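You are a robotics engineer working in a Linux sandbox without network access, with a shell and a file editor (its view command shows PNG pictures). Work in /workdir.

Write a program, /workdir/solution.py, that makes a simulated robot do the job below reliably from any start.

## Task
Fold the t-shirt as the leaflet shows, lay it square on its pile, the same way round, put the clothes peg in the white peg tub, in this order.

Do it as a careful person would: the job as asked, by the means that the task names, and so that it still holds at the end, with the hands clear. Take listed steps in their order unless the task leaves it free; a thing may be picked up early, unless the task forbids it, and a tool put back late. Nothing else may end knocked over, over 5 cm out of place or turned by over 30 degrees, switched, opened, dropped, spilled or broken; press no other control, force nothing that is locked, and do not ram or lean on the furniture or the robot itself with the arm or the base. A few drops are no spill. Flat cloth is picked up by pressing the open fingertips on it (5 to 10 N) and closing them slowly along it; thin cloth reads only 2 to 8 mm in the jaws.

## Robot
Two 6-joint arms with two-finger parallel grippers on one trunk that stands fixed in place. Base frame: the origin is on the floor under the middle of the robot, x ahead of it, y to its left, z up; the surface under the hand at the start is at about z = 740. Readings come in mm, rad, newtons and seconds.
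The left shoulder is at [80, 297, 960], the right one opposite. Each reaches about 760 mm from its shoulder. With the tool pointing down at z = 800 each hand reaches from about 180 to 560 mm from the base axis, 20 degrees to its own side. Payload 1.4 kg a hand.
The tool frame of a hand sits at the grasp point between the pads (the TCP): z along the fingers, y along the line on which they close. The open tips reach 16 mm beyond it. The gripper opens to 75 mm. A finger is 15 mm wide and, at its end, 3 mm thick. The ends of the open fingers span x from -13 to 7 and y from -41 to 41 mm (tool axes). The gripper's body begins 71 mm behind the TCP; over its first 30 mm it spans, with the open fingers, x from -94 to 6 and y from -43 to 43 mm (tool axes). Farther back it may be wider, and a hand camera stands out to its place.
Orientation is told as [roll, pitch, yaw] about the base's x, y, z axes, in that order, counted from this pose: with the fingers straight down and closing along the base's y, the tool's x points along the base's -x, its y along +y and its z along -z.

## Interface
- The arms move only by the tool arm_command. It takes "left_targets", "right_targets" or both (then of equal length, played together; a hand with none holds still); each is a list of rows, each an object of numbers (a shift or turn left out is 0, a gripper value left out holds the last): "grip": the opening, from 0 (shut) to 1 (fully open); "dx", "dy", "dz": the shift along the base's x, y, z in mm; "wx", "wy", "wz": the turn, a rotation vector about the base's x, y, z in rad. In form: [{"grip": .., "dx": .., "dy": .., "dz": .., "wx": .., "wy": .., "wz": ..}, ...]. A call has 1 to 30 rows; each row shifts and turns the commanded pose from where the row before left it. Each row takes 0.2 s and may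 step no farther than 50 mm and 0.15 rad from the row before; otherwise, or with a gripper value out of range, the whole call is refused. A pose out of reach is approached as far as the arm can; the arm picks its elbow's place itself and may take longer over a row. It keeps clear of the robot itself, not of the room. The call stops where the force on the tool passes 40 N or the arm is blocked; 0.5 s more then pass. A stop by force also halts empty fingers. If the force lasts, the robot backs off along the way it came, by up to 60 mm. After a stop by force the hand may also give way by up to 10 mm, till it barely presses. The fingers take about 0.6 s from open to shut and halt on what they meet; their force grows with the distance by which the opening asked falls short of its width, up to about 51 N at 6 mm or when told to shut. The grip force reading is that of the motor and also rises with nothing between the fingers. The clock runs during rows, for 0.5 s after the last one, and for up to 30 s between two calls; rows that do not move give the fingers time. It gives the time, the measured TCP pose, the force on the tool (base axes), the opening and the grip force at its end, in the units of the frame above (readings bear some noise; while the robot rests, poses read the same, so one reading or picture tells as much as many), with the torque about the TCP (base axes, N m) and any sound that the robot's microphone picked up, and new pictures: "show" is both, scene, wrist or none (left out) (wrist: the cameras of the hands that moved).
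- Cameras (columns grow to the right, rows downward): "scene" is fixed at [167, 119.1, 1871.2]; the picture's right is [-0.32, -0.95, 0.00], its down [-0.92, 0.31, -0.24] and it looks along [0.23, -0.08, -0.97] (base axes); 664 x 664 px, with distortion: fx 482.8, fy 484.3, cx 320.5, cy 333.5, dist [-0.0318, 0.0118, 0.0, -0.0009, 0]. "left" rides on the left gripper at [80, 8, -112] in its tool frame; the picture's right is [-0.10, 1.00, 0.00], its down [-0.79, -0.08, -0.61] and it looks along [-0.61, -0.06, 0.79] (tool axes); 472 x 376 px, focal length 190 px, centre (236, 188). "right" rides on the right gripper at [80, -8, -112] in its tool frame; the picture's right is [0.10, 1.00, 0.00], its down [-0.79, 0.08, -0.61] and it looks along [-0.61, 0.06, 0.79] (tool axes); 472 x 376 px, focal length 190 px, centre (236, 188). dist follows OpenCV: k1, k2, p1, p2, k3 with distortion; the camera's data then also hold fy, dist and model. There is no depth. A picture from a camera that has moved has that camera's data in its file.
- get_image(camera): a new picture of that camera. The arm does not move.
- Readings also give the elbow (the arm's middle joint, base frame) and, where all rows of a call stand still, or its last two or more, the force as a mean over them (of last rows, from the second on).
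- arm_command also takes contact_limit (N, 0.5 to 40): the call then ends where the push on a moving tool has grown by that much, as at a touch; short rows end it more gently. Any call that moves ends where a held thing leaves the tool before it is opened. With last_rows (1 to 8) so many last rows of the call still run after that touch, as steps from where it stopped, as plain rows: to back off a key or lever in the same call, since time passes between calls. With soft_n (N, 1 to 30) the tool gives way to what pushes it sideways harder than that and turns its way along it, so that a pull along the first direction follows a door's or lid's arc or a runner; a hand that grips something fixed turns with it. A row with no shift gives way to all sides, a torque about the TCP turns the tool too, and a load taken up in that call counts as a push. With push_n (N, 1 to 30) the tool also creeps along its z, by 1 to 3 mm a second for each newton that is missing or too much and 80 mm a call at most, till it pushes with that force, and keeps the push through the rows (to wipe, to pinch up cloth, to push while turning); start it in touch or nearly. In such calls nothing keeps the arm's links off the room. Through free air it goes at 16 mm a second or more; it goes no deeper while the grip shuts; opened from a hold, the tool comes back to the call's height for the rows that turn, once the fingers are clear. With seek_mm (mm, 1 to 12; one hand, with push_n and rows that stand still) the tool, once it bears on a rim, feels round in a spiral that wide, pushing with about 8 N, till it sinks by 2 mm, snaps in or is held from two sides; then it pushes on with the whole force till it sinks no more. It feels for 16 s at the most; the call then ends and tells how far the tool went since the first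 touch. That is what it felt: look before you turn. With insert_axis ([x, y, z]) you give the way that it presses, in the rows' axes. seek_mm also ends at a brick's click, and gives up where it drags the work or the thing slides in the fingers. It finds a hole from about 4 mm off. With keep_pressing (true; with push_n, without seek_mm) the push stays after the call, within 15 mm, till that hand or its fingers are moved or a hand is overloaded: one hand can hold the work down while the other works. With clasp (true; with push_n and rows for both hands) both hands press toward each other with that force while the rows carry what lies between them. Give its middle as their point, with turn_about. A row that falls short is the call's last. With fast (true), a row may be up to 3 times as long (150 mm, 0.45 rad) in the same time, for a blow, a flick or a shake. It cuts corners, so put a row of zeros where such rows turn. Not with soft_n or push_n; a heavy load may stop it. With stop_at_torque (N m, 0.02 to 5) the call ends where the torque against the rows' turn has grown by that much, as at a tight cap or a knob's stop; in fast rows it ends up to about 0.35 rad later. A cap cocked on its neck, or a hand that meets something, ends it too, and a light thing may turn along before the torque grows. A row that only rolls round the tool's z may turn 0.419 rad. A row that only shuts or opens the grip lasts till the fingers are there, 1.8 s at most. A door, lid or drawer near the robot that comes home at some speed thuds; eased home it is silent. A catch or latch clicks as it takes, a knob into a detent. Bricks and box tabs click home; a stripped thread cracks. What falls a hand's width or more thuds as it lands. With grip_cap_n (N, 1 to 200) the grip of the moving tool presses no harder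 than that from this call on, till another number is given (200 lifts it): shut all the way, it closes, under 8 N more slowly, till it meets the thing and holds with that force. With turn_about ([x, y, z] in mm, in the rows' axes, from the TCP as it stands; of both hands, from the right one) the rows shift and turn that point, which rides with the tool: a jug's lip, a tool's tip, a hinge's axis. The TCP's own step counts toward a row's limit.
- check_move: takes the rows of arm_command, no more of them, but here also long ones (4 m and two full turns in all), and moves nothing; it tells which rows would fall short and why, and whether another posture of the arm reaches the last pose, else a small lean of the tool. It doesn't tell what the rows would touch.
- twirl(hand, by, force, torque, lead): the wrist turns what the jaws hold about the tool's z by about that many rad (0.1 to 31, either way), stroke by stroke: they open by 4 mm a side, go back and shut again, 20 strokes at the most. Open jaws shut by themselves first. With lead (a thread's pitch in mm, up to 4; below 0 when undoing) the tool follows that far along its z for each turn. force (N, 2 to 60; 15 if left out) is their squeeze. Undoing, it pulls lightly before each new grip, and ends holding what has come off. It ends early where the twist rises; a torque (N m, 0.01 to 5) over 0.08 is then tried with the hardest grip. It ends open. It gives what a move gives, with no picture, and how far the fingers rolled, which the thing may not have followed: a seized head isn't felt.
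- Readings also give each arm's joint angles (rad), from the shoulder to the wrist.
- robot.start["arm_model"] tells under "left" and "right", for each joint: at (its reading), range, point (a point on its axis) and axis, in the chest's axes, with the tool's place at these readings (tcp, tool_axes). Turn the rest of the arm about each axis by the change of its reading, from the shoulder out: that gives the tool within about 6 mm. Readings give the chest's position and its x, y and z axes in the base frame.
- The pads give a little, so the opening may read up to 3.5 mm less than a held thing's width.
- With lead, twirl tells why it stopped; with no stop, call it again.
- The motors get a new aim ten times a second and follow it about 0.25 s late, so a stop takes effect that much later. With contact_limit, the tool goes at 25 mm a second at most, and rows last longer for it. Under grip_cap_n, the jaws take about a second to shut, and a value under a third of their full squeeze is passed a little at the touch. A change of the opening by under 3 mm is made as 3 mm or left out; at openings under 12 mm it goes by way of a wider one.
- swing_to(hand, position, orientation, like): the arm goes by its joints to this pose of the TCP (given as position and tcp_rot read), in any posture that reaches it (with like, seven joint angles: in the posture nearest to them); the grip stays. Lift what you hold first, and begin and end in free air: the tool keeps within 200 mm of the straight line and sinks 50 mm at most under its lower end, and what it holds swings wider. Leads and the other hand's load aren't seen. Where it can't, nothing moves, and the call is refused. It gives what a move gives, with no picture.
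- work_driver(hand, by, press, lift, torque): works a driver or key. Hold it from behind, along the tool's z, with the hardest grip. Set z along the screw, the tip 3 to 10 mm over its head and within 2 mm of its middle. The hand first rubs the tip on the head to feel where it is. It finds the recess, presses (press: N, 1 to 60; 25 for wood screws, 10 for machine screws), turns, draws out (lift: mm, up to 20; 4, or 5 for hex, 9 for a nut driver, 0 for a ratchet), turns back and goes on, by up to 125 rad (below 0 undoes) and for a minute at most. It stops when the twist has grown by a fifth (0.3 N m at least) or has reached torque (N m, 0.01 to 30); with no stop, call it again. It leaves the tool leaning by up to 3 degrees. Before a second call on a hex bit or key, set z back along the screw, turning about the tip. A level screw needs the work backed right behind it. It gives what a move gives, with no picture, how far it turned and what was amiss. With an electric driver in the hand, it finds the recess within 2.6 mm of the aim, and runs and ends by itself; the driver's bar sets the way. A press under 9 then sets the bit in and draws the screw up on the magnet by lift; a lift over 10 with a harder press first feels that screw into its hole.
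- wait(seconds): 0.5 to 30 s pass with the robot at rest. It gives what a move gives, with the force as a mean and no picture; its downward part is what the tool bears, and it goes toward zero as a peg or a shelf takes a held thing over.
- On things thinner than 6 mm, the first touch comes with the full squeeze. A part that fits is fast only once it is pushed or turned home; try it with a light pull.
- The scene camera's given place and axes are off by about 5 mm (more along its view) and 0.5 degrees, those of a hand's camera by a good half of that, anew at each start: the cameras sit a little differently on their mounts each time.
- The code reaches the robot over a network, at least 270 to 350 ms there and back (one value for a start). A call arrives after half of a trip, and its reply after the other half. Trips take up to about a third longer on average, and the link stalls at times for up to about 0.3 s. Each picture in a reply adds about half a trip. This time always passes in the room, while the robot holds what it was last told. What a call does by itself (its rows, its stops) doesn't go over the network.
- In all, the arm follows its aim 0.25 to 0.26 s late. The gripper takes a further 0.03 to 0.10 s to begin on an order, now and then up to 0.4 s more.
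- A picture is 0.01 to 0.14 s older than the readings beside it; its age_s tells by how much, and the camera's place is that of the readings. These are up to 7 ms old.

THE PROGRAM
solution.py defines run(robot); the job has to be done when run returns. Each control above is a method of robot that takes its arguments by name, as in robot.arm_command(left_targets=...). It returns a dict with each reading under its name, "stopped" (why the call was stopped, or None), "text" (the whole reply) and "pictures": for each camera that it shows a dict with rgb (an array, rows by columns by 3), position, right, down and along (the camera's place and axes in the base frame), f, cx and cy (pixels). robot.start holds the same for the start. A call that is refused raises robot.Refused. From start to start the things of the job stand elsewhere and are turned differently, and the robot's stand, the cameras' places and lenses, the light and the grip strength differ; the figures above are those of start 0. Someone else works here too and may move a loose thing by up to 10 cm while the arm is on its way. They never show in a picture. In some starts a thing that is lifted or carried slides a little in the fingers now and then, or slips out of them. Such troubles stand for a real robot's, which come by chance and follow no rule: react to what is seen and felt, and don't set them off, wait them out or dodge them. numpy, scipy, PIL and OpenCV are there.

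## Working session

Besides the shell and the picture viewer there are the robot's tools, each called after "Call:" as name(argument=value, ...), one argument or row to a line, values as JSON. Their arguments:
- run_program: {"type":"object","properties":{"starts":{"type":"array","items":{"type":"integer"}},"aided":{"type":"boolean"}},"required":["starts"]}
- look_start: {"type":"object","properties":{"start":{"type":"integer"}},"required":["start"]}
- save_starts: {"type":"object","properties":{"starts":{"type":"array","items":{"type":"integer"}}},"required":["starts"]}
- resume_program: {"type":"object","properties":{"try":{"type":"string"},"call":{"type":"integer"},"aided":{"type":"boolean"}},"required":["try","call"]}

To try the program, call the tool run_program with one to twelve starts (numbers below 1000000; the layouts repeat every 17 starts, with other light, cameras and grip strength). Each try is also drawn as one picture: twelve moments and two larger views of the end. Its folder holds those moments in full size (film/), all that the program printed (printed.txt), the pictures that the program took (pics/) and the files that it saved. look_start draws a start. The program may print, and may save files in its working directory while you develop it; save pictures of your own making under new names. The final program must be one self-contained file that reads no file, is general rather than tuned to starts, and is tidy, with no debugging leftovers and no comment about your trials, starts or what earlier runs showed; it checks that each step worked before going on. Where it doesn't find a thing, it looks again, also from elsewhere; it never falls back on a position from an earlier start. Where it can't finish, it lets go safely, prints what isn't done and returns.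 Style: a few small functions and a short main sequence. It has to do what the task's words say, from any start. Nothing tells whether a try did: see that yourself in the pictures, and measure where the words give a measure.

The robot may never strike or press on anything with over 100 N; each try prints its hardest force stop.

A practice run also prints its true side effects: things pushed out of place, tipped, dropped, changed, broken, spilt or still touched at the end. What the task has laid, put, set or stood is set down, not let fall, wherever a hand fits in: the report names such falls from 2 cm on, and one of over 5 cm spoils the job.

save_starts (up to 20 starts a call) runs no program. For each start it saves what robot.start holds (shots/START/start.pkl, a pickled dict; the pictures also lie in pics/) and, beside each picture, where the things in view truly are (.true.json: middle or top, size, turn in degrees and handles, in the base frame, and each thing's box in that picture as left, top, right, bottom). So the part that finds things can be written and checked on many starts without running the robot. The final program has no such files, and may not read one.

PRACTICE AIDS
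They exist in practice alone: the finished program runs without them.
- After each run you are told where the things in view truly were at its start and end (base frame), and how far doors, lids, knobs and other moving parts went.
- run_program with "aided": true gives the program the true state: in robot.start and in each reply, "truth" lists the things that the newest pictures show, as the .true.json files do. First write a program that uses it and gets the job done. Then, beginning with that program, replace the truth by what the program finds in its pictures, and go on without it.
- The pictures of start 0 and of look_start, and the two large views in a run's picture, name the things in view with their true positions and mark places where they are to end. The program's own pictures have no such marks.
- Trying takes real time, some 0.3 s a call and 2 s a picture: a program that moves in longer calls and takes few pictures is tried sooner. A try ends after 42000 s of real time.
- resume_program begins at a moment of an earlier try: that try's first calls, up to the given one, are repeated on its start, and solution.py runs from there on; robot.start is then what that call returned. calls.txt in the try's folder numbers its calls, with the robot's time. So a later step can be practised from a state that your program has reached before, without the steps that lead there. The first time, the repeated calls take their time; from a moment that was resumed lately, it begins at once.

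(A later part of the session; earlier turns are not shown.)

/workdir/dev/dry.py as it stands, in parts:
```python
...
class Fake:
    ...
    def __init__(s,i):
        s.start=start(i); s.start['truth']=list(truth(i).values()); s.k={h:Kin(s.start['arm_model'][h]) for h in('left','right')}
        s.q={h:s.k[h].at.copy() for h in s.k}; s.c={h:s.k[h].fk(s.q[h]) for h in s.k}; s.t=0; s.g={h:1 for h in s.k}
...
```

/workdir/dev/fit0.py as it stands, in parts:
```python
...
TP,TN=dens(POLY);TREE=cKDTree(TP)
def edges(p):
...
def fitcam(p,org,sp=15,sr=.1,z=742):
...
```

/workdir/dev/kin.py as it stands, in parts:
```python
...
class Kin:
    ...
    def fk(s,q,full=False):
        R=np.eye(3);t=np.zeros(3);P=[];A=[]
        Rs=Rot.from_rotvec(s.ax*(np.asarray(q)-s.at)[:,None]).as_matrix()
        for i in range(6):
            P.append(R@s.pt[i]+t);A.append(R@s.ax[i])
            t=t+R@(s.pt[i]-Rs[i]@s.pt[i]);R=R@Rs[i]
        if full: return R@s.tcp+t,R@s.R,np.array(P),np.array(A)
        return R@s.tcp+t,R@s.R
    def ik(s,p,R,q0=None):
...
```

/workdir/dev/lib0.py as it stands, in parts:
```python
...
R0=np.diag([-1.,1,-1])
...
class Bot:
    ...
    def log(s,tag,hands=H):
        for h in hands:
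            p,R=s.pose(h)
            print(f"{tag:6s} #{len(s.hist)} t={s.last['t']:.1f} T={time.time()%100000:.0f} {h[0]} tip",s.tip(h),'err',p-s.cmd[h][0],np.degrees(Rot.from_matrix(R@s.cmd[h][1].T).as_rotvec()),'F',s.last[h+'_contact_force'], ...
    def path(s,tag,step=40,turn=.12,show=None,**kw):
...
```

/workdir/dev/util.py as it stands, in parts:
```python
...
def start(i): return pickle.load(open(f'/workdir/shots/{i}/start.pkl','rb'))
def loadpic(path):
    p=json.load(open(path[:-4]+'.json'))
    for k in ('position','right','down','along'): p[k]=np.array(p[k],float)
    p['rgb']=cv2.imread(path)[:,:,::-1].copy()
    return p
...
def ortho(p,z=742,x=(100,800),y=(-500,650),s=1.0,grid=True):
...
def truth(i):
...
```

View /workdir/v/a.png

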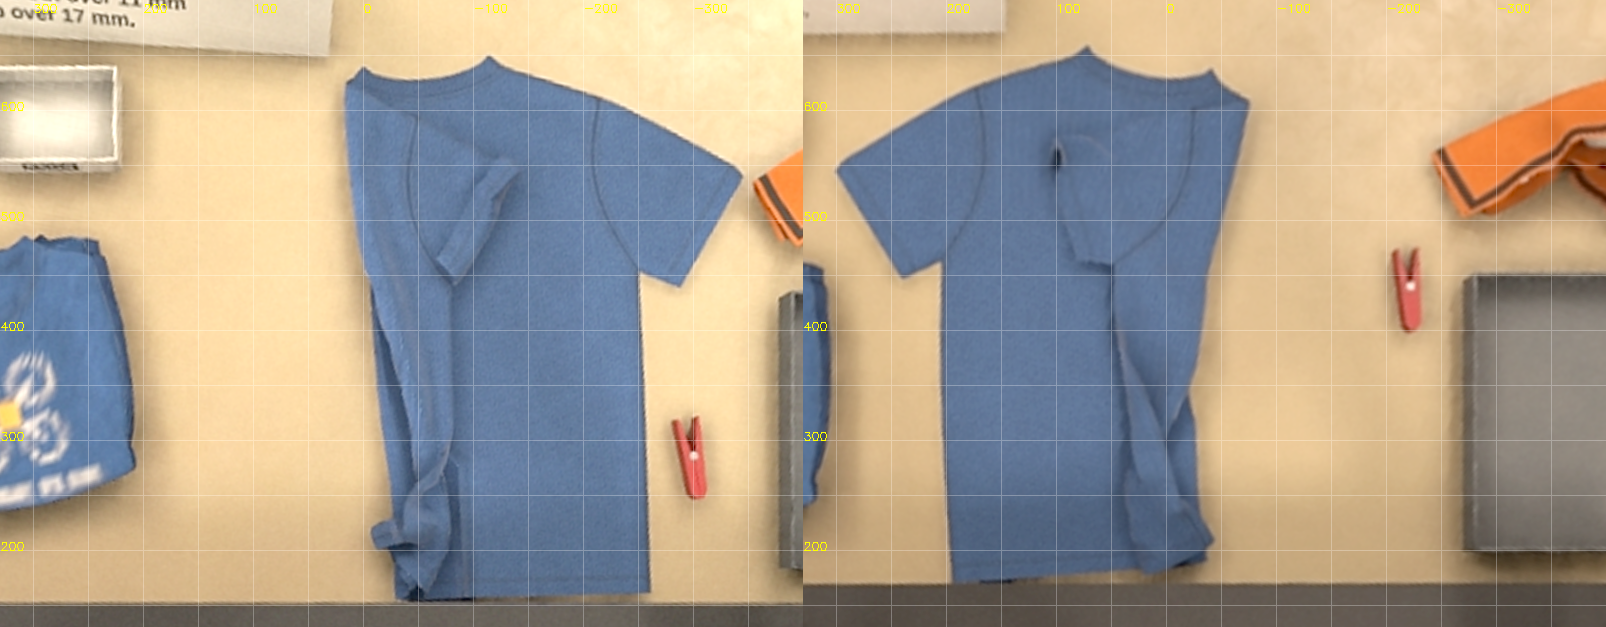

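```bash
cd /workdir/dev; cat > fit1.py <<'E'
from fit0 import *
import os
out=[]
for r,last in ((1,6),(2,20),(0,9),(4,9)):
    d=f'../runs/004_start{r}';Hs=pickle.load(open(d+'/hist.pkl','rb'));st=start(r)
    t=truth(r)['blue club t-shirt'];org=np.array([t['own_corners'][0][0],t['neck'][1]])
    reps=[st]+[h['rep'] for h in Hs]
    for c in ('left','right'):
        for f in sorted(glob.glob(d+f'/pics/*_{c}.png')):
            n=int(os.path.basename(f)[:3])
            if n>last: continue
            p=loadpic(f)
            def cam(rep):
                R=Rot.from_euler('xyz',rep[c+'_tcp_rot']).as_matrix()@R0
                return np.array(rep[c+'_position'])+R@[80,8 if c=='left' else -8,-112]
            rep=min(reps[max(0,n-2):n+1],key=lambda rep:np.linalg.norm(cam(rep)-p['position']))
            x,k,e,sd=fitcam(p,org)
            if k<350: continue
            tcp=np.array(rep[c+'_position']);s=p['position']+x[:3]+Rot.from_rotvec(x[3:]).apply(tcp-p['position'])-tcp
            q=np.array(rep[c+'_joint angles'])[J]
            R=Rot.from_euler('xyz',rep[c+'_tcp_rot']).as_matrix()@R0
            out.append(dict(r=r,c=c,f=f,q=q,x=x,rep=rep,org=org))
            if r in(1,2): print(r,c[0],n,np.round(np.degrees(q)).astype(int),'rot',np.degrees(x[3:]),'tool',np.degrees(R.T@x[3:]),'tcp',s,k,round(e,1),round(sd[:3].max(),1))
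pickle.dump(out,open('cal.pkl','wb'))
E
python3 fit1.py
```

```text
1 l 0 [42 13 83 85 89 41] rot [-1.6 -2.   0.9] tool [ 1.5 -2.  -0.9] tcp [-3.7 -5.8 -2.7] 810 0.8 2.1
1 l 1 [33 29 69 73 93 23] rot [-1.5 -2.   0.8] tool [ 1.  -2.2 -1. ] tcp [-4.4 -4.5 -2.1] 694 0.8 2.1
1 l 2 [ 34  11 107  50  85 -23] rot [-1.7 -2.1  1.4] tool [-1.2 -2.5 -1.2] tcp [-0.8 -2.7 -3.3] 856 0.7 1.1
1 l 3 [29 41 69 41 98 14] rot [-1.1 -2.8  0.7] tool [ 0.  -3.  -0.9] tcp [-6.3 -6.6 -1.1] 500 0.5 5.3
1 l 5 [20 35 64 74 97 38] rot [-1.  -2.9  0.5] tool [ 1.8 -2.4 -0.9] tcp [-3.2 -2.1 -5.9] 502 0.4 4.4
1 r 0 [28 12 83 85 89 28] rot [-3.   2.5  2.3] tool [ 2.9  2.6 -2.3] tcp [ 8.2 -8.  -1.7] 681 0.6 4.0
1 r 1 [13 16 87 67 90  5] rot [-2.1  3.6  2.3] tool [ 1.1  3.9 -2.5] tcp [ 0.6 -2.1 -1.5] 635 0.6 2.2
1 r 2 [ 10   0 118  53  80 -47] rot [-1.7  3.7  2. ] tool [-2.6  3.4 -1.4] tcp [ 0.3  0.5 -5.3] 748 0.5 1.5
1 r 3 [12 30 88 33 90 -1] rot [-2.9  3.1  1.9] tool [ 1.   3.7 -2.7] tcp [-1.1 -1.4 -7.5] 375 0.4 9.3
1 r 5 [ 1 29 75 69 93 19] rot [-1.   3.   2.6] tool [ 1.5  2.5 -2.9] tcp [ 0.4  1.2 -8.3] 456 0.5 4.3
1 r 6 [ 69  43  91  37  86 -23] rot [-2.7 -2.   0.4] tool [ 1.8  2.7 -0.7] tcp [ 12.8 -13.9 -15.3] 516 0.4 9.2
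2 l 0 [21 21 86 72 91 21] rot [-0.  -3.2  1.8] tool [-0.  -3.1 -1.9] tcp [ 4.  -3.3  4.2] 641 0.7 2.4
2 l 1 [26 23 79 69 92 17] rot [-0.9 -3.   2.1] tool [ 0.1 -3.2 -2.1] tcp [ 2.2 -3.4  5.4] 678 0.8 2.0
2 l 2 [ 27   6 113  50  83 -30] rot [-0.8 -2.7  2.6] tool [-2.3 -2.2 -2.1] tcp [ 0.8 -4.9  4. ] 934 0.7 1.0
2 l 3 [23 36 78 37 95  9] rot [-1.4 -3.5  1.6] tool [-0.3 -3.7 -1.7] tcp [-3.8 -7.1  7.1] 559 0.5 4.4
2 l 5 [14 32 71 70 96 31] rot [-0.3 -4.   1.4] tool [ 1.3 -3.6 -1.7] tcp [ 3.9 -1.8  0.3] 515 0.4 4.2
2 l 6 [10 43 67 59 99 38] rot [-0.7 -2.6  1.6] tool [ 1.5 -1.9 -2. ] tcp [ 3.6 -1.4  4. ] 471 0.4 4.7
2 l 7 [10 43 67 59 99 38] rot [-0.7 -3.1  1.7] tool [ 1.6 -2.4 -2.1] tcp [ 3.2 -1.2  3.4] 467 0.4 5.2
2 l 8 [10 43 67 59 99 38] rot [-0.6 -3.   1.8] tool [ 1.4 -2.3 -2.2] tcp [ 3.3 -1.8  4.2] 424 0.4 5.8
2 l 9 [11 43 62 65 99 38] rot [-0.7 -3.   2. ] tool [ 1.6 -2.3 -2.5] tcp [5.1 2.  2.5] 458 0.4 5.3
2 l 10 [26 48 72 38 97 22] rot [-1.4 -3.9  2.3] tool [ 0.3 -4.  -2.4] tcp [ 1.9 -0.5  5.3] 639 0.6 1.2
2 l 11 [31 55 61 42 97 25] rot [-1.6 -3.9  1.8] tool [ 0.5 -4.2 -1.9] tcp [-1.7 -4.4  6.4] 509 0.6 7.4
2 l 12 [ -4  17 100  60  99   5] rot [ 0.6 -3.8  2.3] tool [-0.2 -3.5 -2.9] tcp [ 6.3 -1.4 -1. ] 536 0.5 4.1
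2 l 20 [ 13  44  59  85 100   9] rot [-0.2 -4.4  1.6] tool [ 0.2 -4.  -2.5] tcp [ 8.  -2.9 -4. ] 524 0.4 3.8
2 r 0 [-32  24  81  74  90 -31] rot [1.4 1.9 0.8] tool [-1.4  1.9 -0.9] tcp [-0.7 11.8 -2.5] 362 0.5 11.5
2 r 1 [20 19 85 67 90  8] rot [-1.5  1.7  1.9] tool [ 0.8  2.  -2. ] tcp [ 0.1 -8.   4.7] 657 0.7 2.1
2 r 2 [ 21   3 116  51  81 -36] rot [-1.8  2.   0.6] tool [-0.9  2.6 -0.4] tcp [ 1.1 -5.2  0.8] 768 0.6 1.3
2 r 3 [18 32 84 34 92  4] rot [-2.8  1.8  1. ] tool [ 1.5  2.4 -2. ] tcp [-5.3  0.5 -0.1] 502 0.5 5.2
2 r 5 [ 8 29 74 69 94 26] rot [-1.   1.3  2.1] tool [ 1.   0.9 -2.3] tcp [-0.7 -2.  -3.5] 474 0.5 4.4
2 r 6 [ 67  48  57  62  86 -21] rot [-3.9 -1.   0.6] tool [ 1.   3.9 -0.9] tcp [13.1 -8.3 -1.7] 632 0.5 2.6
2 r 7 [ 68  48  58  63  86 -22] rot [-4.  -0.9  0.9] tool [ 0.7  4.  -1.1] tcp [14.1 -9.6 -1.5] 635 0.5 2.6
2 r 8 [ 68  48  58  62  86 -22] rot [-4.1 -0.9  0.9] tool [ 0.7  4.1 -1.1] tcp [13.5 -9.5 -2. ] 637 0.5 2.6
2 r 9 [ 64  51  44  72  85 -25] rot [-4.2 -0.9  1.1] tool [ 0.6  4.1 -1.3] tcp [ 9.2 -6.7 -2.6] 661 0.5 2.7
2 r 10 [ 58  30  95  39  79 -30] rot [-4.1 -0.3  1.3] tool [-0.2  4.1 -1.3] tcp [ 7.9 -7.7 -2.9] 592 0.5 2.1
2 r 11 [ 59  24 105  34  79 -30] rot [-4.  -0.4  1.2] tool [-0.   4.  -1.2] tcp [11.  -8.4 -2.8] 559 0.5 2.3
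2 r 12 [35 41 52 85 86 -3] rot [-1.6  1.2  1.6] tool [ 0.5  2.1 -1.5] tcp [ 7.9 -9.5  3.1] 823 0.8 1.8
2 r 14 [18 71 20 76 96 29] rot [-2.7  4.6  1.7] tool [ 3.1  4.  -2.4] tcp [-23.1 -15.  -23. ] 432 0.5 3.1
2 r 15 [ 7 50 73 47 96 19] rot [-0.8  2.7  1.3] tool [ 1.2  2.4 -1.6] tcp [-1.8 -0.5  0.6] 381 0.4 2.3
2 r 16 [ 7 50 74 46 95 19] rot [-0.8  2.8  1.4] tool [ 1.1  2.4 -1.7] tcp [-2.8 -0.8  0.1] 434 0.4 2.2
2 r 17 [19 72 17 76 96 30] rot [-2.8  4.7  1.7] tool [ 3.1  4.1 -2.5] tcp [-24.4 -14.9 -21.4] 456 0.5 3.1
2 r 18 [21 74 17 79 96 29] rot [-1.6  1.3  1.2] tool [ 1.5  1.  -1.6] tcp [-14.  -15.1  -3.9] 603 0.5 1.9
2 r 19 [22 74 15 79 96 29] rot [-1.7  0.9  1.5] tool [ 1.4  0.6 -1.9] tcp [-14.  -14.6  -3.2] 651 0.5 2.0
2 r 20 [-14  36  62  83 103   7] rot [0.5 0.5 0.9] tool [-0.3  0.4 -1. ] tcp [ 6.6  6.  -0.7] 408 0.4 9.5
```

```bash
cd /workdir/dev; cat > fit2.py <<'E'
from fit0 import *
import sys
C=pickle.load(open('cal.pkl','rb'))
def gtorque(k,q):
    p,R,P,A=k.fk(q,True)
    masses=[(1,(P[1]+P[2])/2,1.2),(2,(P[2]+P[3])/2,1.),(3,(P[3]+P[4])/2,.45),(4,P[5],.4),(5,(P[5]+p)/2,.7)]
    return np.array([sum(A[j]@np.cross((c-P[j])/1000,[0,0,-9.8*m]) for i,c,m in masses if i>=j) for j in range(6)])
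for r in (1,2,0,4):
  for c in ('left','right'):
    k=Kin(start(r)['arm_model'][c]);obs=[]
    for o in C:
        if (o['r'],o['c'])!=(r,c): continue
        p=loadpic(o['f']);D=ray(p,edges(p));x=o['x'];oo=p['position']+x[:3];d=Rot.from_rotvec(x[3:]).apply(D);t=(742-oo[2])/d[:,2]
        G=(oo+d*t[:,None])[:,:2]-o['org'];dist,i=TREE.query(G);ok=(dist<3)&(t>0)
        n=int(o['f'].split('/')[-1][:3])
        if r==2 and c=='right' and n in(14,17,18,19):continue
        sel=np.nonzero(ok)[0][::5]
        p0,R0_,P,A=k.fk(o['q'],True)
        F=np.array(o['rep'][c+'_contact_force']);T=np.array(o['rep'][c+'_ft_torque'])
        tf=np.array([A[j]@(np.cross((p0-P[j])/1000,F)+T) for j in range(6)])
        obs.append(dict(D=D[sel],o=p['position'],X=TP[i[sel]]+o['org'],N=TN[i[sel]],w=p['f']/t[sel],P=P,A=A,p0=p0,R=R0_,g=gtorque(k,o['q']),tf=tf,x=x))
    def pose(th,o):
        dq=th[:6]+th[12:18]*o['g']+th[18:24]*o['tf']
        w=o['A'].T@dq+o['R']@th[9:12]
        v=(np.cross(o['A'],o['o']-o['P']).T@dq)+o['R']@th[6:9]
        return v,w
    def res(th):
        out=[]
        for o in obs:
            v,w=pose(th,o);oo=o['o']+v;d=Rot.from_rotvec(w).apply(o['D']);G=(oo+d*((742-oo[2])/d[:,2])[:,None])[:,:2]
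            out.append(((G-o['X'])*o['N']).sum(1)*o['w'])
        return np.concatenate(out)
    e=1e-6
    for name,sd in dict(tool=[e]*6+[15]*3+[.1]*3+[e]*12,jo=[.05]*6+[3]*3+[.005]*3+[e]*12,jo_tool=[.05]*6+[15]*3+[.05]*3+[e]*12,grav=[.05]*6+[3]*3+[.005]*3+[.01]*6+[e]*6,all=[.05]*6+[3]*3+[.005]*3+[.01]*6+[.02]*6).items():
        sd=np.array(sd);s=least_squares(lambda z:np.r_[res(z*sd)*.7,z],np.zeros(24));th=s.x*sd
        if name in('tool','jo_tool'): print(r,c[0],name,round(res(th).std(),2),end=' | ');continue
        print(name,round(res(th).std(),2),end=' | ')
        if name=='jo': jo=f'{np.degrees(th[:6])} {th[6:9]}'
    print('\n     jo',jo,'all',np.degrees(th[:6]),th[6:9],'g',np.degrees(th[13:16]).round(2).tolist(),'f',np.degrees(th[18:24]))
E
python3 fit2.py
```

```text
1 l tool 3.26 | jo 0.95 | 1 l jo_tool 0.95 | grav 0.75 | all 0.51 | 
     jo [ 0.   0.9 -0.9 -1.3 -0.5  1. ] [7.9 1.9 0.3] all [-0.2 -4.9 -0.7 -2.  -0.4  0.9] [ 1.2 -3.8  8.9] g [0.36, 0.55, -0.11] f [ 0.6 -1.2  0.5 -0.4  0.8  0.3]
1 r tool 6.08 | jo 2.7 | 1 r jo_tool 2.69 | grav 2.1 | all 1.8 | 
     jo [-0.5  5.2 -7.3  7.   1.8 -2.5] [ 3.2 -5.2 17.4] all [ 1.7  8.5 -1.6  5.5  2.1 -1. ] [  8.3 -12.5   6.7] g [-0.2, -1.28, 3.26] f [ 1.1 -0.5  0.2 -0.6  4.5 -0.8]
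2 l tool 3.16 | jo 1.17 | 2 l jo_tool 1.16 | grav 1.01 | all 0.94 | 
     jo [ 0.9 -0.9  2.4 -3.7  0.5  2.5] [-1.1  5.  -8.8] all [ 1.  -1.8  1.4 -3.3  0.8  2.8] [-1.   4.4 -3.8] g [0.02, 0.2, 0.39] f [ 0.  -0.   0.1 -0.1 -1.   0.4]
2 r tool 5.35 | jo 4.09 | 2 r jo_tool 4.09 | grav 2.66 | all 2.41 | 
     jo [-1.2  5.  -3.  -0.3  1.7 -2.6] [  0.7   4.3 -28.4] all [-1.9 13.1 -1.7  1.4  0.6 -2.5] [  7.   10.5 -36. ] g [-0.46, -0.79, -0.58] f [ 0.3 -0.2  0.2 -0.1  1.4  1. ]
0 l tool 4.7 | jo 1.74 | 0 l jo_tool 1.74 | grav 1.35 | all 0.92 | 
     jo [-0.9  1.5 -2.   3.7 -0.3 -2.2] [ 0.6 -0.6  0.3] all [-1.   7.8 -7.1  5.7 -1.2 -2.5] [9.6 4.4 0.9] g [-0.35, 0.09, 0.9] f [-0.1  0.2 -0.3  0.4  1.8 -1.6]
0 r tool 2.38 | jo 1.73 | 0 r jo_tool 1.73 | grav 1.56 | all 0.94 | 
     jo [-1.3  1.1  0.  -1.5 -0.6 -4.4] [ 2.1  5.7 -6.8] all [-1.   1.4  0.1 -0.6 -0.  -4.3] [-0.1  5.  -4.5] g [-0.0, -0.15, -0.07] f [ 0.7  0.2 -0.2  0.2 -0.3 -3.4]
4 l tool 1.49 | jo 1.16 | 4 l jo_tool 1.16 | grav 0.84 | all 0.71 | 
     jo [ 0.2  0.   1.6 -2.  -0.7  3.9] [ 1.8  4.3 -7.7] all [-0.1 -1.  -5.6 -0.3 -0.5  3.7] [2.6 2.4 2.8] g [0.02, 1.21, -0.54] f [ 0.4  0.1 -0.2  0.2 -0.2  1. ]
4 r tool 4.38 | jo 1.42 | 4 r jo_tool 1.42 | grav 1.21 | all 1.09 | 
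     jo [ 1.5  0.4  0.4 -2.8  1.8  0.3] [-0.3 -0.  -3.4] all [ 1.6 -4.6  0.7 -1.7  2.2  0.5] [-3.5 -2.5 13.4] g [0.2, 0.1, 1.61] f [-0.5 -0.1  0.2 -0.4  1.1  0.6]
```

```bash
cd /workdir/dev; python3 - <<'E'
s=open('fit2.py').read()
s=s[:s.index("    e=1e-6")]
s=s.replace("+o['R']@th[6:9]\n","+o['R']@th[6:9]+th[24:27]\n").replace("return np.concatenate(out)","return out if sp else np.concatenate(out)").replace("def res(th)","def res(th,sp=0)").replace("x=x))","x=x,n=n))")
s+='''    e=1e-6
    for name,sd in dict(jo=[.05]*6+[3]*3+[.005]*3+[e]*15,base=[.05]*6+[3]*3+[.005]*3+[e]*12+[20]*3,both=[.05]*6+[20]*3+[.005]*3+[e]*12+[20]*3).items():
        sd=np.array(sd);s=least_squares(lambda z:np.r_[res(z*sd)*.7,z],np.zeros(27),loss='soft_l1');th=s.x*sd
        print(r,c[0],name,np.degrees(th[:6]),th[6:9],th[24:],' '.join(f"{o['n']}:{np.sqrt((x**2).mean()):.1f}" for o,x in zip(obs,res(th,1))))
'''
s=s.replace("for r in (1,2,0,4)","for r in (2,0)")
open('fit3.py','w').write(s)
E
python3 fit3.py
```

```text
2 l jo [ 0.9 -0.9  2.4 -3.7  0.5  2.5] [-0.7  5.  -8.4] [-0. -0.  0.] 0:0.6 1:0.9 2:1.4 3:1.6 5:0.5 6:1.4 7:0.7 8:0.7 9:1.3 10:1.6 11:1.1 12:1.5 20:0.8
2 l base [ 0.6 -0.8  0.9 -2.4  0.9  2.3] [ -1.6   4.7 -13. ] [ -3.3  -2.2 -10.7] 0:0.4 1:0.9 2:1.0 3:1.2 5:0.7 6:1.5 7:0.9 8:0.8 9:1.3 10:1.5 11:1.0 12:1.6 20:1.2
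2 l both [ 0.6 -0.8  0.8 -2.4  0.9  2.4] [ -1.7   4.9 -13.3] [ -3.4  -2.2 -11.1] 0:0.4 1:0.9 2:1.0 3:1.2 5:0.7 6:1.5 7:0.9 8:0.8 9:1.3 10:1.5 11:1.0 12:1.6 20:1.2
2 r jo [-1.1  4.6 -1.5 -1.7  1.5 -2.1] [ -0.9   2.9 -32.3] [-0.  0. -0.] 0:12.4 1:2.4 2:6.8 3:4.6 5:3.7 6:2.9 7:2.8 8:2.5 9:1.3 10:3.8 11:4.9 12:1.2 15:5.4 16:4.9 20:4.9
2 r base [ 0.3  0.2  2.6  0.4  1.  -1.2] [ 3.6 -2.9 -9.4] [19.3  4.3  4.8] 0:0.5 1:1.1 2:1.5 3:0.9 5:0.6 6:1.5 7:1.1 8:0.8 9:1.3 10:1.9 11:1.5 12:0.6 15:0.8 16:1.2 20:5.6
2 r both [ 0.3  0.2  2.6  0.4  1.  -1.1] [ 3.6 -3.1 -9.6] [19.3  4.3  4.6] 0:0.5 1:1.0 2:1.6 3:0.9 5:0.6 6:1.5 7:1.1 8:0.8 9:1.3 10:1.9 11:1.5 12:0.6 15:0.8 16:1.2 20:5.6
0 l jo [-0.8  2.  -2.9  4.5  0.  -2. ] [ 2.1 -1.5 -0.2] [0. 0. 0.] 0:1.4 1:1.9 2:2.7 3:0.5 5:1.2 6:1.2 7:1.0 8:1.0 9:2.9
0 l base [-0.2  0.  -0.5  5.8 -1.3 -1.4] [ 2.   6.5 -5.6] [ 22.3   0.2 -10.2] 0:0.7 1:0.7 2:0.8 3:0.6 5:1.0 6:0.7 7:0.4 8:0.4 9:1.2
0 l both [-0.2  0.  -0.6  5.9 -1.3 -1.4] [ 1.9  6.7 -6. ] [ 22.4   0.1 -11.1] 0:0.7 1:0.7 2:0.8 3:0.6 5:1.0 6:0.7 7:0.4 8:0.4 9:1.2
0 r jo [-1.3  1.1  0.1 -1.5 -0.6 -4.4] [ 2.3  5.9 -6.6] [ 0.  0. -0.] 0:2.1 1:0.8 2:1.6 3:2.6 5:0.8 6:2.9 7:1.3 8:1.2 9:1.4
0 r base [-0.5  1.3  0.4 -1.3  0.2 -3.5] [6.4 2.8 1.1] [ 4.2  2.9 10.8] 0:0.8 1:0.8 2:1.3 3:1.9 5:0.7 6:3.1 7:1.1 8:1.0 9:1.8
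0 r both [-0.5  1.3  0.4 -1.3  0.2 -3.6] [6.6 2.9 1.5] [ 4.2  3.  11.4] 0:0.8 1:0.8 2:1.3 3:1.9 5:0.8 6:3.1 7:1.1 8:1.0 9:1.8
```

```bash
cd /workdir/dev; cat > fit4.py <<'E'
from kin import *
rows=[]
for r,last in ((1,9),(2,4),(0,4),(4,4)):
    Hs=pickle.load(open(f'../runs/004_start{r}/hist.pkl','rb'));st=start(r)
    for c in('left','right'):
        k=Kin(st['arm_model'][c]);qp=k.at
        for h in Hs[:last]:
            rep=h['rep'];q=np.array(rep[c+'_joint angles'])[J];p,R,P,A=k.fk(q,True)
            pr=np.array(rep[c+'_position'])
            qc,e=k.ik(h['cmd'][c][0]+(p-pr),h['cmd'][c][1],q)
            F=np.array(rep[c+'_contact_force']);T=np.array(rep[c+'_ft_torque'])
            tf=np.array([A[j]@(np.cross((p-P[j])/1000,F)+T) for j in range(6)])
            rows.append((q-qc,tf))
            if r==1: print(c[0],h['tag'],'dq',np.degrees(qc-qp).round(0),'err',np.degrees(q-qc),'tau',tf.round(2).tolist(),p-pr)
            qp=qc
E_=np.array([a for a,b in rows]);T=np.array([b for a,b in rows])
for j in range(6):
    s=(E_[:,j]@T[:,j])/(E_[:,j]@E_[:,j]);print(j,'kp',round(s,1),'res deg',np.degrees((E_[:,j]-T[:,j]/s).std()).round(2),'rms',np.degrees(E_[:,j].std()).round(2))
for c in('left','right'):
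    tips=[]
    for i in range(17):
        im=start(i)['pictures'][c]['rgb'].astype(int)
        m=(im.max(2)<75)&(im.max(2)-im.min(2)<22)
        m=cv2.morphologyEx(m.astype('u1'),cv2.MORPH_OPEN,np.ones((2,2)))
        o=[]
        for a,b in((170,205),(270,305)):
            y,x=np.nonzero(m[145:200,a:b]);o+=[round(float(x[y<=y.min()+2].mean())+a,1),int(y.min())+145] if len(y) else [0,0]
        tips.append(o)
    print(c,tips)
E
python3 fit4.py
```

```text
l cal dq [-10.  17. -14. -13.   4. -19.] err [ 0.4 -0.6  0.5  1.3 -0.5  1.6] tau [0.15, 1.41, 2.88, 2.14, -0.07, -0.1] [-0.2  0.7  0.3]
l cal dq [  3. -20.  39. -23. -10. -46.] err [-0.4  1.5 -1.1  1.5  1.   1.5] tau [-0.52, -0.44, -1.99, -1.41, 0.26, -0.05] [-0.   0.  -0.2]
l cal dq [ -6.  34. -41.  -8.  15.  40.] err [ 0.5 -1.7  2.4 -0.4 -1.3 -2.1] tau [0.34, 1.77, 3.08, 2.24, -0.15, -0.16] [ 0.3 -0.3 -0.1]
l cal dq [-8. -9. -4. 34. -3. 24.] err [ 0.   1.4  0.9 -1.2  0.7 -1.5] tau [0.1, 0.61, -0.21, -0.71, 0.03, 0.03] [-0.1  0.2 -0.1]
l over dq [ -5.  21.   8. -31.   4.   4.] err [ 0.4  0.  -2.   3.5 -0.7 -0.7] tau [0.39, -0.6, -0.22, 0.14, -0.19, -0.05] [-0.4  0.1 -0.3]
l press dq [-1.  6. -1. -5. -0. -1.] err [ 0.5 -2.3 -1.4  2.8 -0.6 -0.2] tau [0.47, -2.13, -0.06, 1.06, -0.14, -0.1] [ 0.2 -0.   0.2]
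l close dq [-0. -0.  0. -0. -0. -0.] err [ 0.4 -2.2 -1.5  1.9 -0.3 -0.2] tau [0.51, -1.51, 0.83, 1.55, -0.13, -0.15] [ 0.1  0.3 -0.1]
l lift dq [ 16. -11. -14.  11.  -3. -19.] err [-0.3  2.  -0.5  0.5  0.4  1.1] tau [-0.37, 1.28, 0.94, 0.3, 0.13, 0.09] [-0.5 -0.2 -0.3]
l lay dq [ 11.  21.  -9. -23.  -7. -24.] err [-0.2 -1.1  0.6  1.9  0.9  1.4] tau [-0.78, 1.88, 3.67, 3.21, 0.25, 0.1] [-0.2  0.1 -0. ]
r cal dq [-15.   5.   5. -19.   1. -25.] err [ 0.2 -0.6 -0.8  1.  -0.4  1.9] tau [0.11, -0.74, -0.99, -0.35, -0.15, 0.1] [-0.3 -0.2  0.5]
r cal dq [ -3. -18.  32. -14. -12. -52.] err [ 0.7  1.4 -1.1  0.9  1.2  2.1] tau [0.31, -0.49, -2.27, -1.61, -0.12, -0.13] [-0.2  0.1  0.3]
r cal dq [  2.  32. -32. -20.  12.  51.] err [-0.5 -1.5  1.3  0.9 -1.4 -2.4] tau [-0.47, 1.33, 3.06, 2.15, 0.11, -0.08] [0.1 0.2 0.3]
r cal dq [-11.  -5. -13.  38.   3.  19.] err [ 0.2  2.3  0.3 -1.2 -0.7 -1.4] tau [-0.09, 1.61, 0.96, -0.2, 0.02, -0.11] [-0.2  0.4  0.4]
r over dq [ 68.  17.  17. -36.  -8. -43.] err [-0.3 -0.7 -0.4  2.5  0.3 -0.5] tau [-0.33, -0.39, -0.6, -0.3, 0.2, -0.11] [-0.6 -0.2 -0.2]
r press dq [ 1.  7. -1. -6.  0.  1.] err [-0.7 -4.4 -0.6  5.4  0.3 -0.8] tau [-0.64, -3.84, 1.13, 2.93, 0.25, 0.07] [-0.5 -0.  -0.3]
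r close dq [-0.  0. -0.  0. -0. -0.] err [-0.4 -4.2 -0.9  5.   0.9 -0.3] tau [-0.34, -3.95, 0.41, 2.29, 0.28, 0.14] [-0.   0.1 -0.1]
r lift dq [ -6. -30.  27.  -5.  -5.  -5.] err [ 0.5  2.3 -1.7  0.9  1.4  0.9] tau [0.17, -0.22, -2.35, -1.74, 0.02, -0.08] [-0.  -0.2  0.5]
r lay dq [-10.  -5.  27. -27.  -8.  -7.] err [ 0.9  0.7 -1.5  0.5  0.5  1.2] tau [0.71, -1.24, -2.1, -0.93, -0.4, 0.13] [-0.3 -0.2  0. ]
0 kp 41.9 res deg 0.35 rms 0.41
1 kp 15.5 res deg 4.7 rms 1.69
2 kp 77.0 res deg 0.86 rms 1.24
3 kp 16.0 res deg 5.36 rms 1.69
4 kp 3.2 res deg 3.12 rms 1.0
5 kp 1.0 res deg 4.65 rms 1.76
left [[183.3, 169, 270.5, 148], [184.0, 173, 287.2, 167], [186.0, 164, 289.4, 157], [187.1, 166, 287.5, 159], [186.6, 169, 289.1, 160], [180.1, 168, 273.5, 145], [181.8, 166, 283.9, 158], [184.6, 168, 301.8, 145], [186.7, 170, 290.9, 163], [185.3, 171, 285.9, 165], [184.4, 168, 289.5, 160], [187.6, 170, 300.1, 145], [189.5, 168, 289.6, 161], [186.5, 169, 301.8, 145], [183.5, 172, 282.5, 145], [187.3, 169, 292.6, 162], [185.3, 164, 279.5, 147]]
right [[191.5, 145, 303.8, 151], [181.4, 159, 286.2, 165], [194.7, 145, 283.0, 155], [184.4, 163, 290.7, 169], [183.3, 159, 288.2, 169], [186.5, 162, 283.7, 170], [183.0, 164, 283.4, 172], [184.5, 161, 285.3, 168], [185.4, 159, 284.5, 168], [186.0, 161, 288.2, 170], [184.2, 165, 288.2, 171], [185.8, 164, 288.0, 171], [184.0, 162, 285.7, 169], [187.3, 164, 287.5, 173], [187.3, 157, 288.2, 165], [187.3, 159, 288.2, 165], [184.6, 160, 287.5, 167]]
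```

```bash
cd /workdir/dev; cat > fit5.py <<'E'
from fit0 import *
def corrected(p,org,*a):
    x,n,e,sd=fitcam(p,org,*a);q=dict(p);R=Rot.from_rotvec(x[3:])
    q['position']=p['position']+x[:3]
    for k in('right','down','along'):q[k]=R.apply(p[k])
    return q
if __name__=='__main__':
  for i in range(17):
    d=start(i);t=truth(i)['blue club t-shirt'];org=np.array([t['own_corners'][0][0],t['neck'][1]])
    for c in ('scene','left','right'):
        p=corrected(d['pictures'][c],org,*((6,.01) if c=='scene' else ()))
        im=ortho(p,742,x=(100,260),y=(org[1]-150,org[1]+260),s=2,grid=False).astype(float)
        dark=(im.max(2)<85)&(np.ptp(im,axis=2)<22)&(im.max(2)>5)
        col=[260-np.nonzero(np.convolve(dark[:,j],np.ones(24),'valid')>=24)[0][0]/2 for j in range(im.shape[1]) if (np.convolve(dark[:,j],np.ones(24),'valid')>=24).any()]
        if len(col)<300: continue
        xg=np.median(col);o=p['position']
        print(i,c[0],'cam',o[[0,2]],'ground x',xg,'x at z=810,866,900:',np.array([xg+(o[0]-xg)*(z-742)/(o[2]-742) for z in(810,866,900)]))
E
python3 fit5.py
```

```text
0 s cam [ 168.1 1870.2] ground x 159.5 x at z=810,866,900: [160.  160.4 160.7]
1 s cam [ 206.4 1841.7] ground x 158.5 x at z=810,866,900: [161.5 163.9 165.4]
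1 l cam [ 172.2 1121.1] ground x 159.5 x at z=810,866,900: [161.8 163.7 164.8]
1 r cam [ 233.5 1131. ] ground x 150.0 x at z=810,866,900: [164.6 176.6 183.9]
2 s cam [ 177.9 1896.9] ground x 160.0 x at z=810,866,900: [161.1 161.9 162.5]
3 s cam [-194.6 1979.8] ground x 197.5 x at z=810,866,900: [176.  158.2 147.5]
4 s cam [ 105.2 1245.6] ground x 184.0 x at z=810,866,900: [173.4 164.6 159.3]
4 r cam [ 172.1 1093.5] ground x 159.5 x at z=810,866,900: [161.9 163.9 165.1]
5 s cam [ 241.3 1795.6] ground x 157.5 x at z=810,866,900: [162.9 167.4 170.1]
5 r cam [ 174.6 1051.7] ground x 160.5 x at z=810,866,900: [163.6 166.1 167.7]
6 s cam [  42.5 1798.5] ground x 174.0 x at z=810,866,900: [165.5 158.6 154.3]
7 s cam [  58.6 1361.1] ground x 185.5 x at z=810,866,900: [171.6 160.1 153.1]
7 l cam [ 191.2 1082.1] ground x 156.5 x at z=810,866,900: [163.4 169.1 172.6]
8 s cam [  72.5 1812.6] ground x 174.0 x at z=810,866,900: [167.6 162.2 159. ]
9 s cam [ 189.7 1824.6] ground x 156.0 x at z=810,866,900: [158.1 159.9 160.9]
10 s cam [  98.6 1782.7] ground x 190.25 x at z=810,866,900: [184.3 179.3 176.3]
11 s cam [ 253.7 1802.6] ground x 154.5 x at z=810,866,900: [160.9 166.1 169.3]
12 s cam [  62.2 1802.3] ground x 171.0 x at z=810,866,900: [164.  158.3 154.8]
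12 l cam [ 177.2 1109.7] ground x 159.5 x at z=810,866,900: [162.8 165.5 167.1]
13 s cam [ 123.5 1823.1] ground x 173.5 x at z=810,866,900: [170.4 167.8 166.2]
13 r cam [ 182.  1081.4] ground x 158.0 x at z=810,866,900: [162.8 166.8 169.2]
14 s cam [-107.3 2107. ] ground x 189.0 x at z=810,866,900: [174.2 162.1 154.7]
14 r cam [ 193.5 1065.6] ground x 155.5 x at z=810,866,900: [163.5 170.  174. ]
15 s cam [ 169.5 1847.6] ground x 161.0 x at z=810,866,900: [161.5 162.  162.2]
16 s cam [  90.1 1760.3] ground x 172.0 x at z=810,866,900: [166.5 162.  159.3]
16 r cam [ 209.8 1111. ] ground x 154.0 x at z=810,866,900: [164.3 172.7 177.9]
```

```bash
cd /workdir; ls; ls dev runs; wc -l dev/*.py; cat dev/kin.py; cat dev/util.py
```

```text
dev
pics
runs
shots
solution.py
start0
v
dev:
cal.pkl
dry.py
e1.py
e2.py
fit0.py
fit1.py
fit2.py
fit3.py
fit4.py
fit5.py
kin.py
lib0.py
sheet.py
util.py

runs:
002_start4
003_start1
004_start0
004_start1
004_start2
004_start4
   33 dev/dry.py
   17 dev/e1.py
   41 dev/e2.py
   46 dev/fit0.py
   24 dev/fit1.py
   39 dev/fit2.py
   36 dev/fit3.py
   29 dev/fit4.py
   17 dev/fit5.py
   38 dev/kin.py
   53 dev/lib0.py
   17 dev/sheet.py
   54 dev/util.py
  444 total
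from util import *
from scipy.optimize import least_squares
J=[0,1,3,4,5,6]
R0=np.diag([-1.,1,-1])
class Kin:
    def __init__(s,m):
        s.at=np.array(m['at'])[J]; s.rng=np.array(m['range'])[J]
        s.pt=np.array(m['point'])[J]+[0,0,960]; s.ax=np.array(m['axis'])[J]; s.ax/=np.linalg.norm(s.ax,axis=1)[:,None]
        s.tcp=np.array(m['tcp'])+[0,0,960]; s.R=Rot.from_matrix(np.array(m['tool_axes']).T).as_matrix()
    def fk(s,q,full=False):
        R=np.eye(3);t=np.zeros(3);P=[];A=[]
        Rs=Rot.from_rotvec(s.ax*(np.asarray(q)-s.at)[:,None]).as_matrix()
        for i in range(6):
            P.append(R@s.pt[i]+t);A.append(R@s.ax[i])
            t=t+R@(s.pt[i]-Rs[i]@s.pt[i]);R=R@Rs[i]
        if full: return R@s.tcp+t,R@s.R,np.array(P),np.array(A)
        return R@s.tcp+t,R@s.R
    def ik(s,p,R,q0=None):
        def f(q):
            a,b=s.fk(q);return np.r_[a-p,200*Rot.from_matrix(b@R.T).as_rotvec()]
        best=None
        az=np.arctan2(p[1]-s.pt[0][1],p[0]-s.pt[0][0])*s.ax[0][2]
        for q in ([q0] if q0 is not None else [])+[np.array([az,.6,1.5,.8,1.57,0])]:
            r=least_squares(f,np.clip(q,s.rng[:,0]+1e-3,s.rng[:,1]-1e-3),bounds=s.rng.T,max_nfev=40)
            if best is None or r.cost<best.cost: best=r
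            if r.cost<.5: break
        return best.x,np.sqrt(2*best.cost)
def ori(yaw=0,tilt=0,roll=0):
    "yaw about z; tilt: fingers lean away from the camera side; roll about the hand's heading"
    return Rot.from_euler('ZYX',[yaw,-tilt,roll],degrees=True).as_matrix()@R0
if __name__=='__main__':
    m=start(0)['arm_model'];L=Kin(m['left']);Rr=Kin(m['right'])
    for i in (3,7):
        d=start(i);print(L.fk(np.array(d['left_joint angles'])[J])[0],d['left_position'],Rr.fk(np.array(d['right_joint angles'])[J])[0],d['right_position'])
    for yaw,tilt in((0,0),(0,30),(-45,30),(-90,0),(-90,30),(90,0),(0,-30)):
        print('left yaw',yaw,'tilt',tilt,' cols y=600..-400')
        for x in range(700,150,-75):
            print(x,''.join('#' if L.ik(np.array([x,y,756.]),ori(yaw,tilt))[1]<2 else '.' for y in range(600,-450,-50)))
import pickle,json,glob,numpy as np,cv2
from scipy.spatial.transform import Rotation as Rot
np.set_printoptions(precision=1,suppress=True,linewidth=160)
def start(i): return pickle.load(open(f'/workdir/shots/{i}/start.pkl','rb'))
def loadpic(path):
    p=json.load(open(path[:-4]+'.json'))
    for k in ('position','right','down','along'): p[k]=np.array(p[k],float)
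    p['rgb']=cv2.imread(path)[:,:,::-1].copy()
    return p
def K(p): return np.array([[p['f'],0,p['cx']],[0,p.get('fy',p['f']),p['cy']],[0,0,1.]])
def Rm(p): return np.array([p['right'],p['down'],p['along']],float)
def ray(p,uv):
    uv=np.asarray(uv,float).reshape(-1,1,2)
    n=cv2.undistortPoints(uv,K(p),np.array(p.get('dist',np.zeros(5)),float)).reshape(-1,2)
    return np.c_[n,np.ones(len(n))]@Rm(p)
def onplane(p,uv,z):
    d=ray(p,uv); o=np.array(p['position'])
    return o+d*((z-o[2])/d[:,2])[:,None]
def proj(p,X):
    c=(np.asarray(X,float)-p['position'])@Rm(p).T
    z=np.where(c[...,2]>1,c[...,2],np.nan)
    x,y=c[...,0]/z,c[...,1]/z
    k1,k2,p1,p2,k3=p.get('dist',np.zeros(5))
    r2=x*x+y*y; g=1+r2*(k1+r2*(k2+r2*k3))
    xd=x*g+2*p1*x*y+p2*(r2+2*x*x); yd=y*g+p1*(r2+2*y*y)+2*p2*x*y
    return np.stack([p['f']*xd+p['cx'],p.get('fy',p['f'])*yd+p['cy']],-1)
def ortho(p,z=742,x=(100,800),y=(-500,650),s=1.0,grid=True):
    xs=np.arange(x[1],x[0],-1/s); ys=np.arange(y[1],y[0],-1/s)
    X,Y=np.meshgrid(xs,ys,indexing='ij')
    uv=np.nan_to_num(proj(p,np.stack([X,Y,X*0+z],-1)),nan=-10).astype('f4')
    im=cv2.remap(p['rgb'][:,:,::-1].copy(),uv[...,0],uv[...,1],cv2.INTER_CUBIC)
    if grid:
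        ov=im.copy()
        for gx in range(int(np.ceil(x[0]/50))*50,int(x[1]),50):
            r=int((x[1]-gx)*s); cv2.line(ov,(0,r),(im.shape[1],r),(255,255,255),1)
            if gx%100==0: cv2.putText(im,str(gx),(0,r),0,.4,(0,255,255),1);cv2.putText(ov,str(gx),(0,r),0,.4,(0,255,255),1)
        for gy in range(int(np.ceil(y[0]/50))*50,int(y[1]),50):
            c=int((y[1]-gy)*s); cv2.line(ov,(c,0),(c,im.shape[0]),(255,255,255),1)
            if gy%100==0: cv2.putText(im,str(gy),(c,12),0,.4,(0,255,255),1);cv2.putText(ov,str(gy),(c,12),0,.4,(0,255,255),1)
        im=cv2.addWeighted(im,.8,ov,.2,0)
    return im
def tri(obs):
    A=np.zeros((3,3));b=np.zeros(3)
    for p,uv in obs:
        d=ray(p,uv)[0];d/=np.linalg.norm(d);M=np.eye(3)-np.outer(d,d);A+=M;b+=M@p['position']
    return np.linalg.solve(A,b)
def truth(i):
    th={}
    for f in sorted(glob.glob(f'/workdir/shots/{i}/pics/*.true.json')):
        for t in json.load(open(f))['things']:
            n=t['name']
            if 'folded' in n: n='pile' if t['centre'][2]>760 else 'pile0'
            th[n]=t
    return th
```

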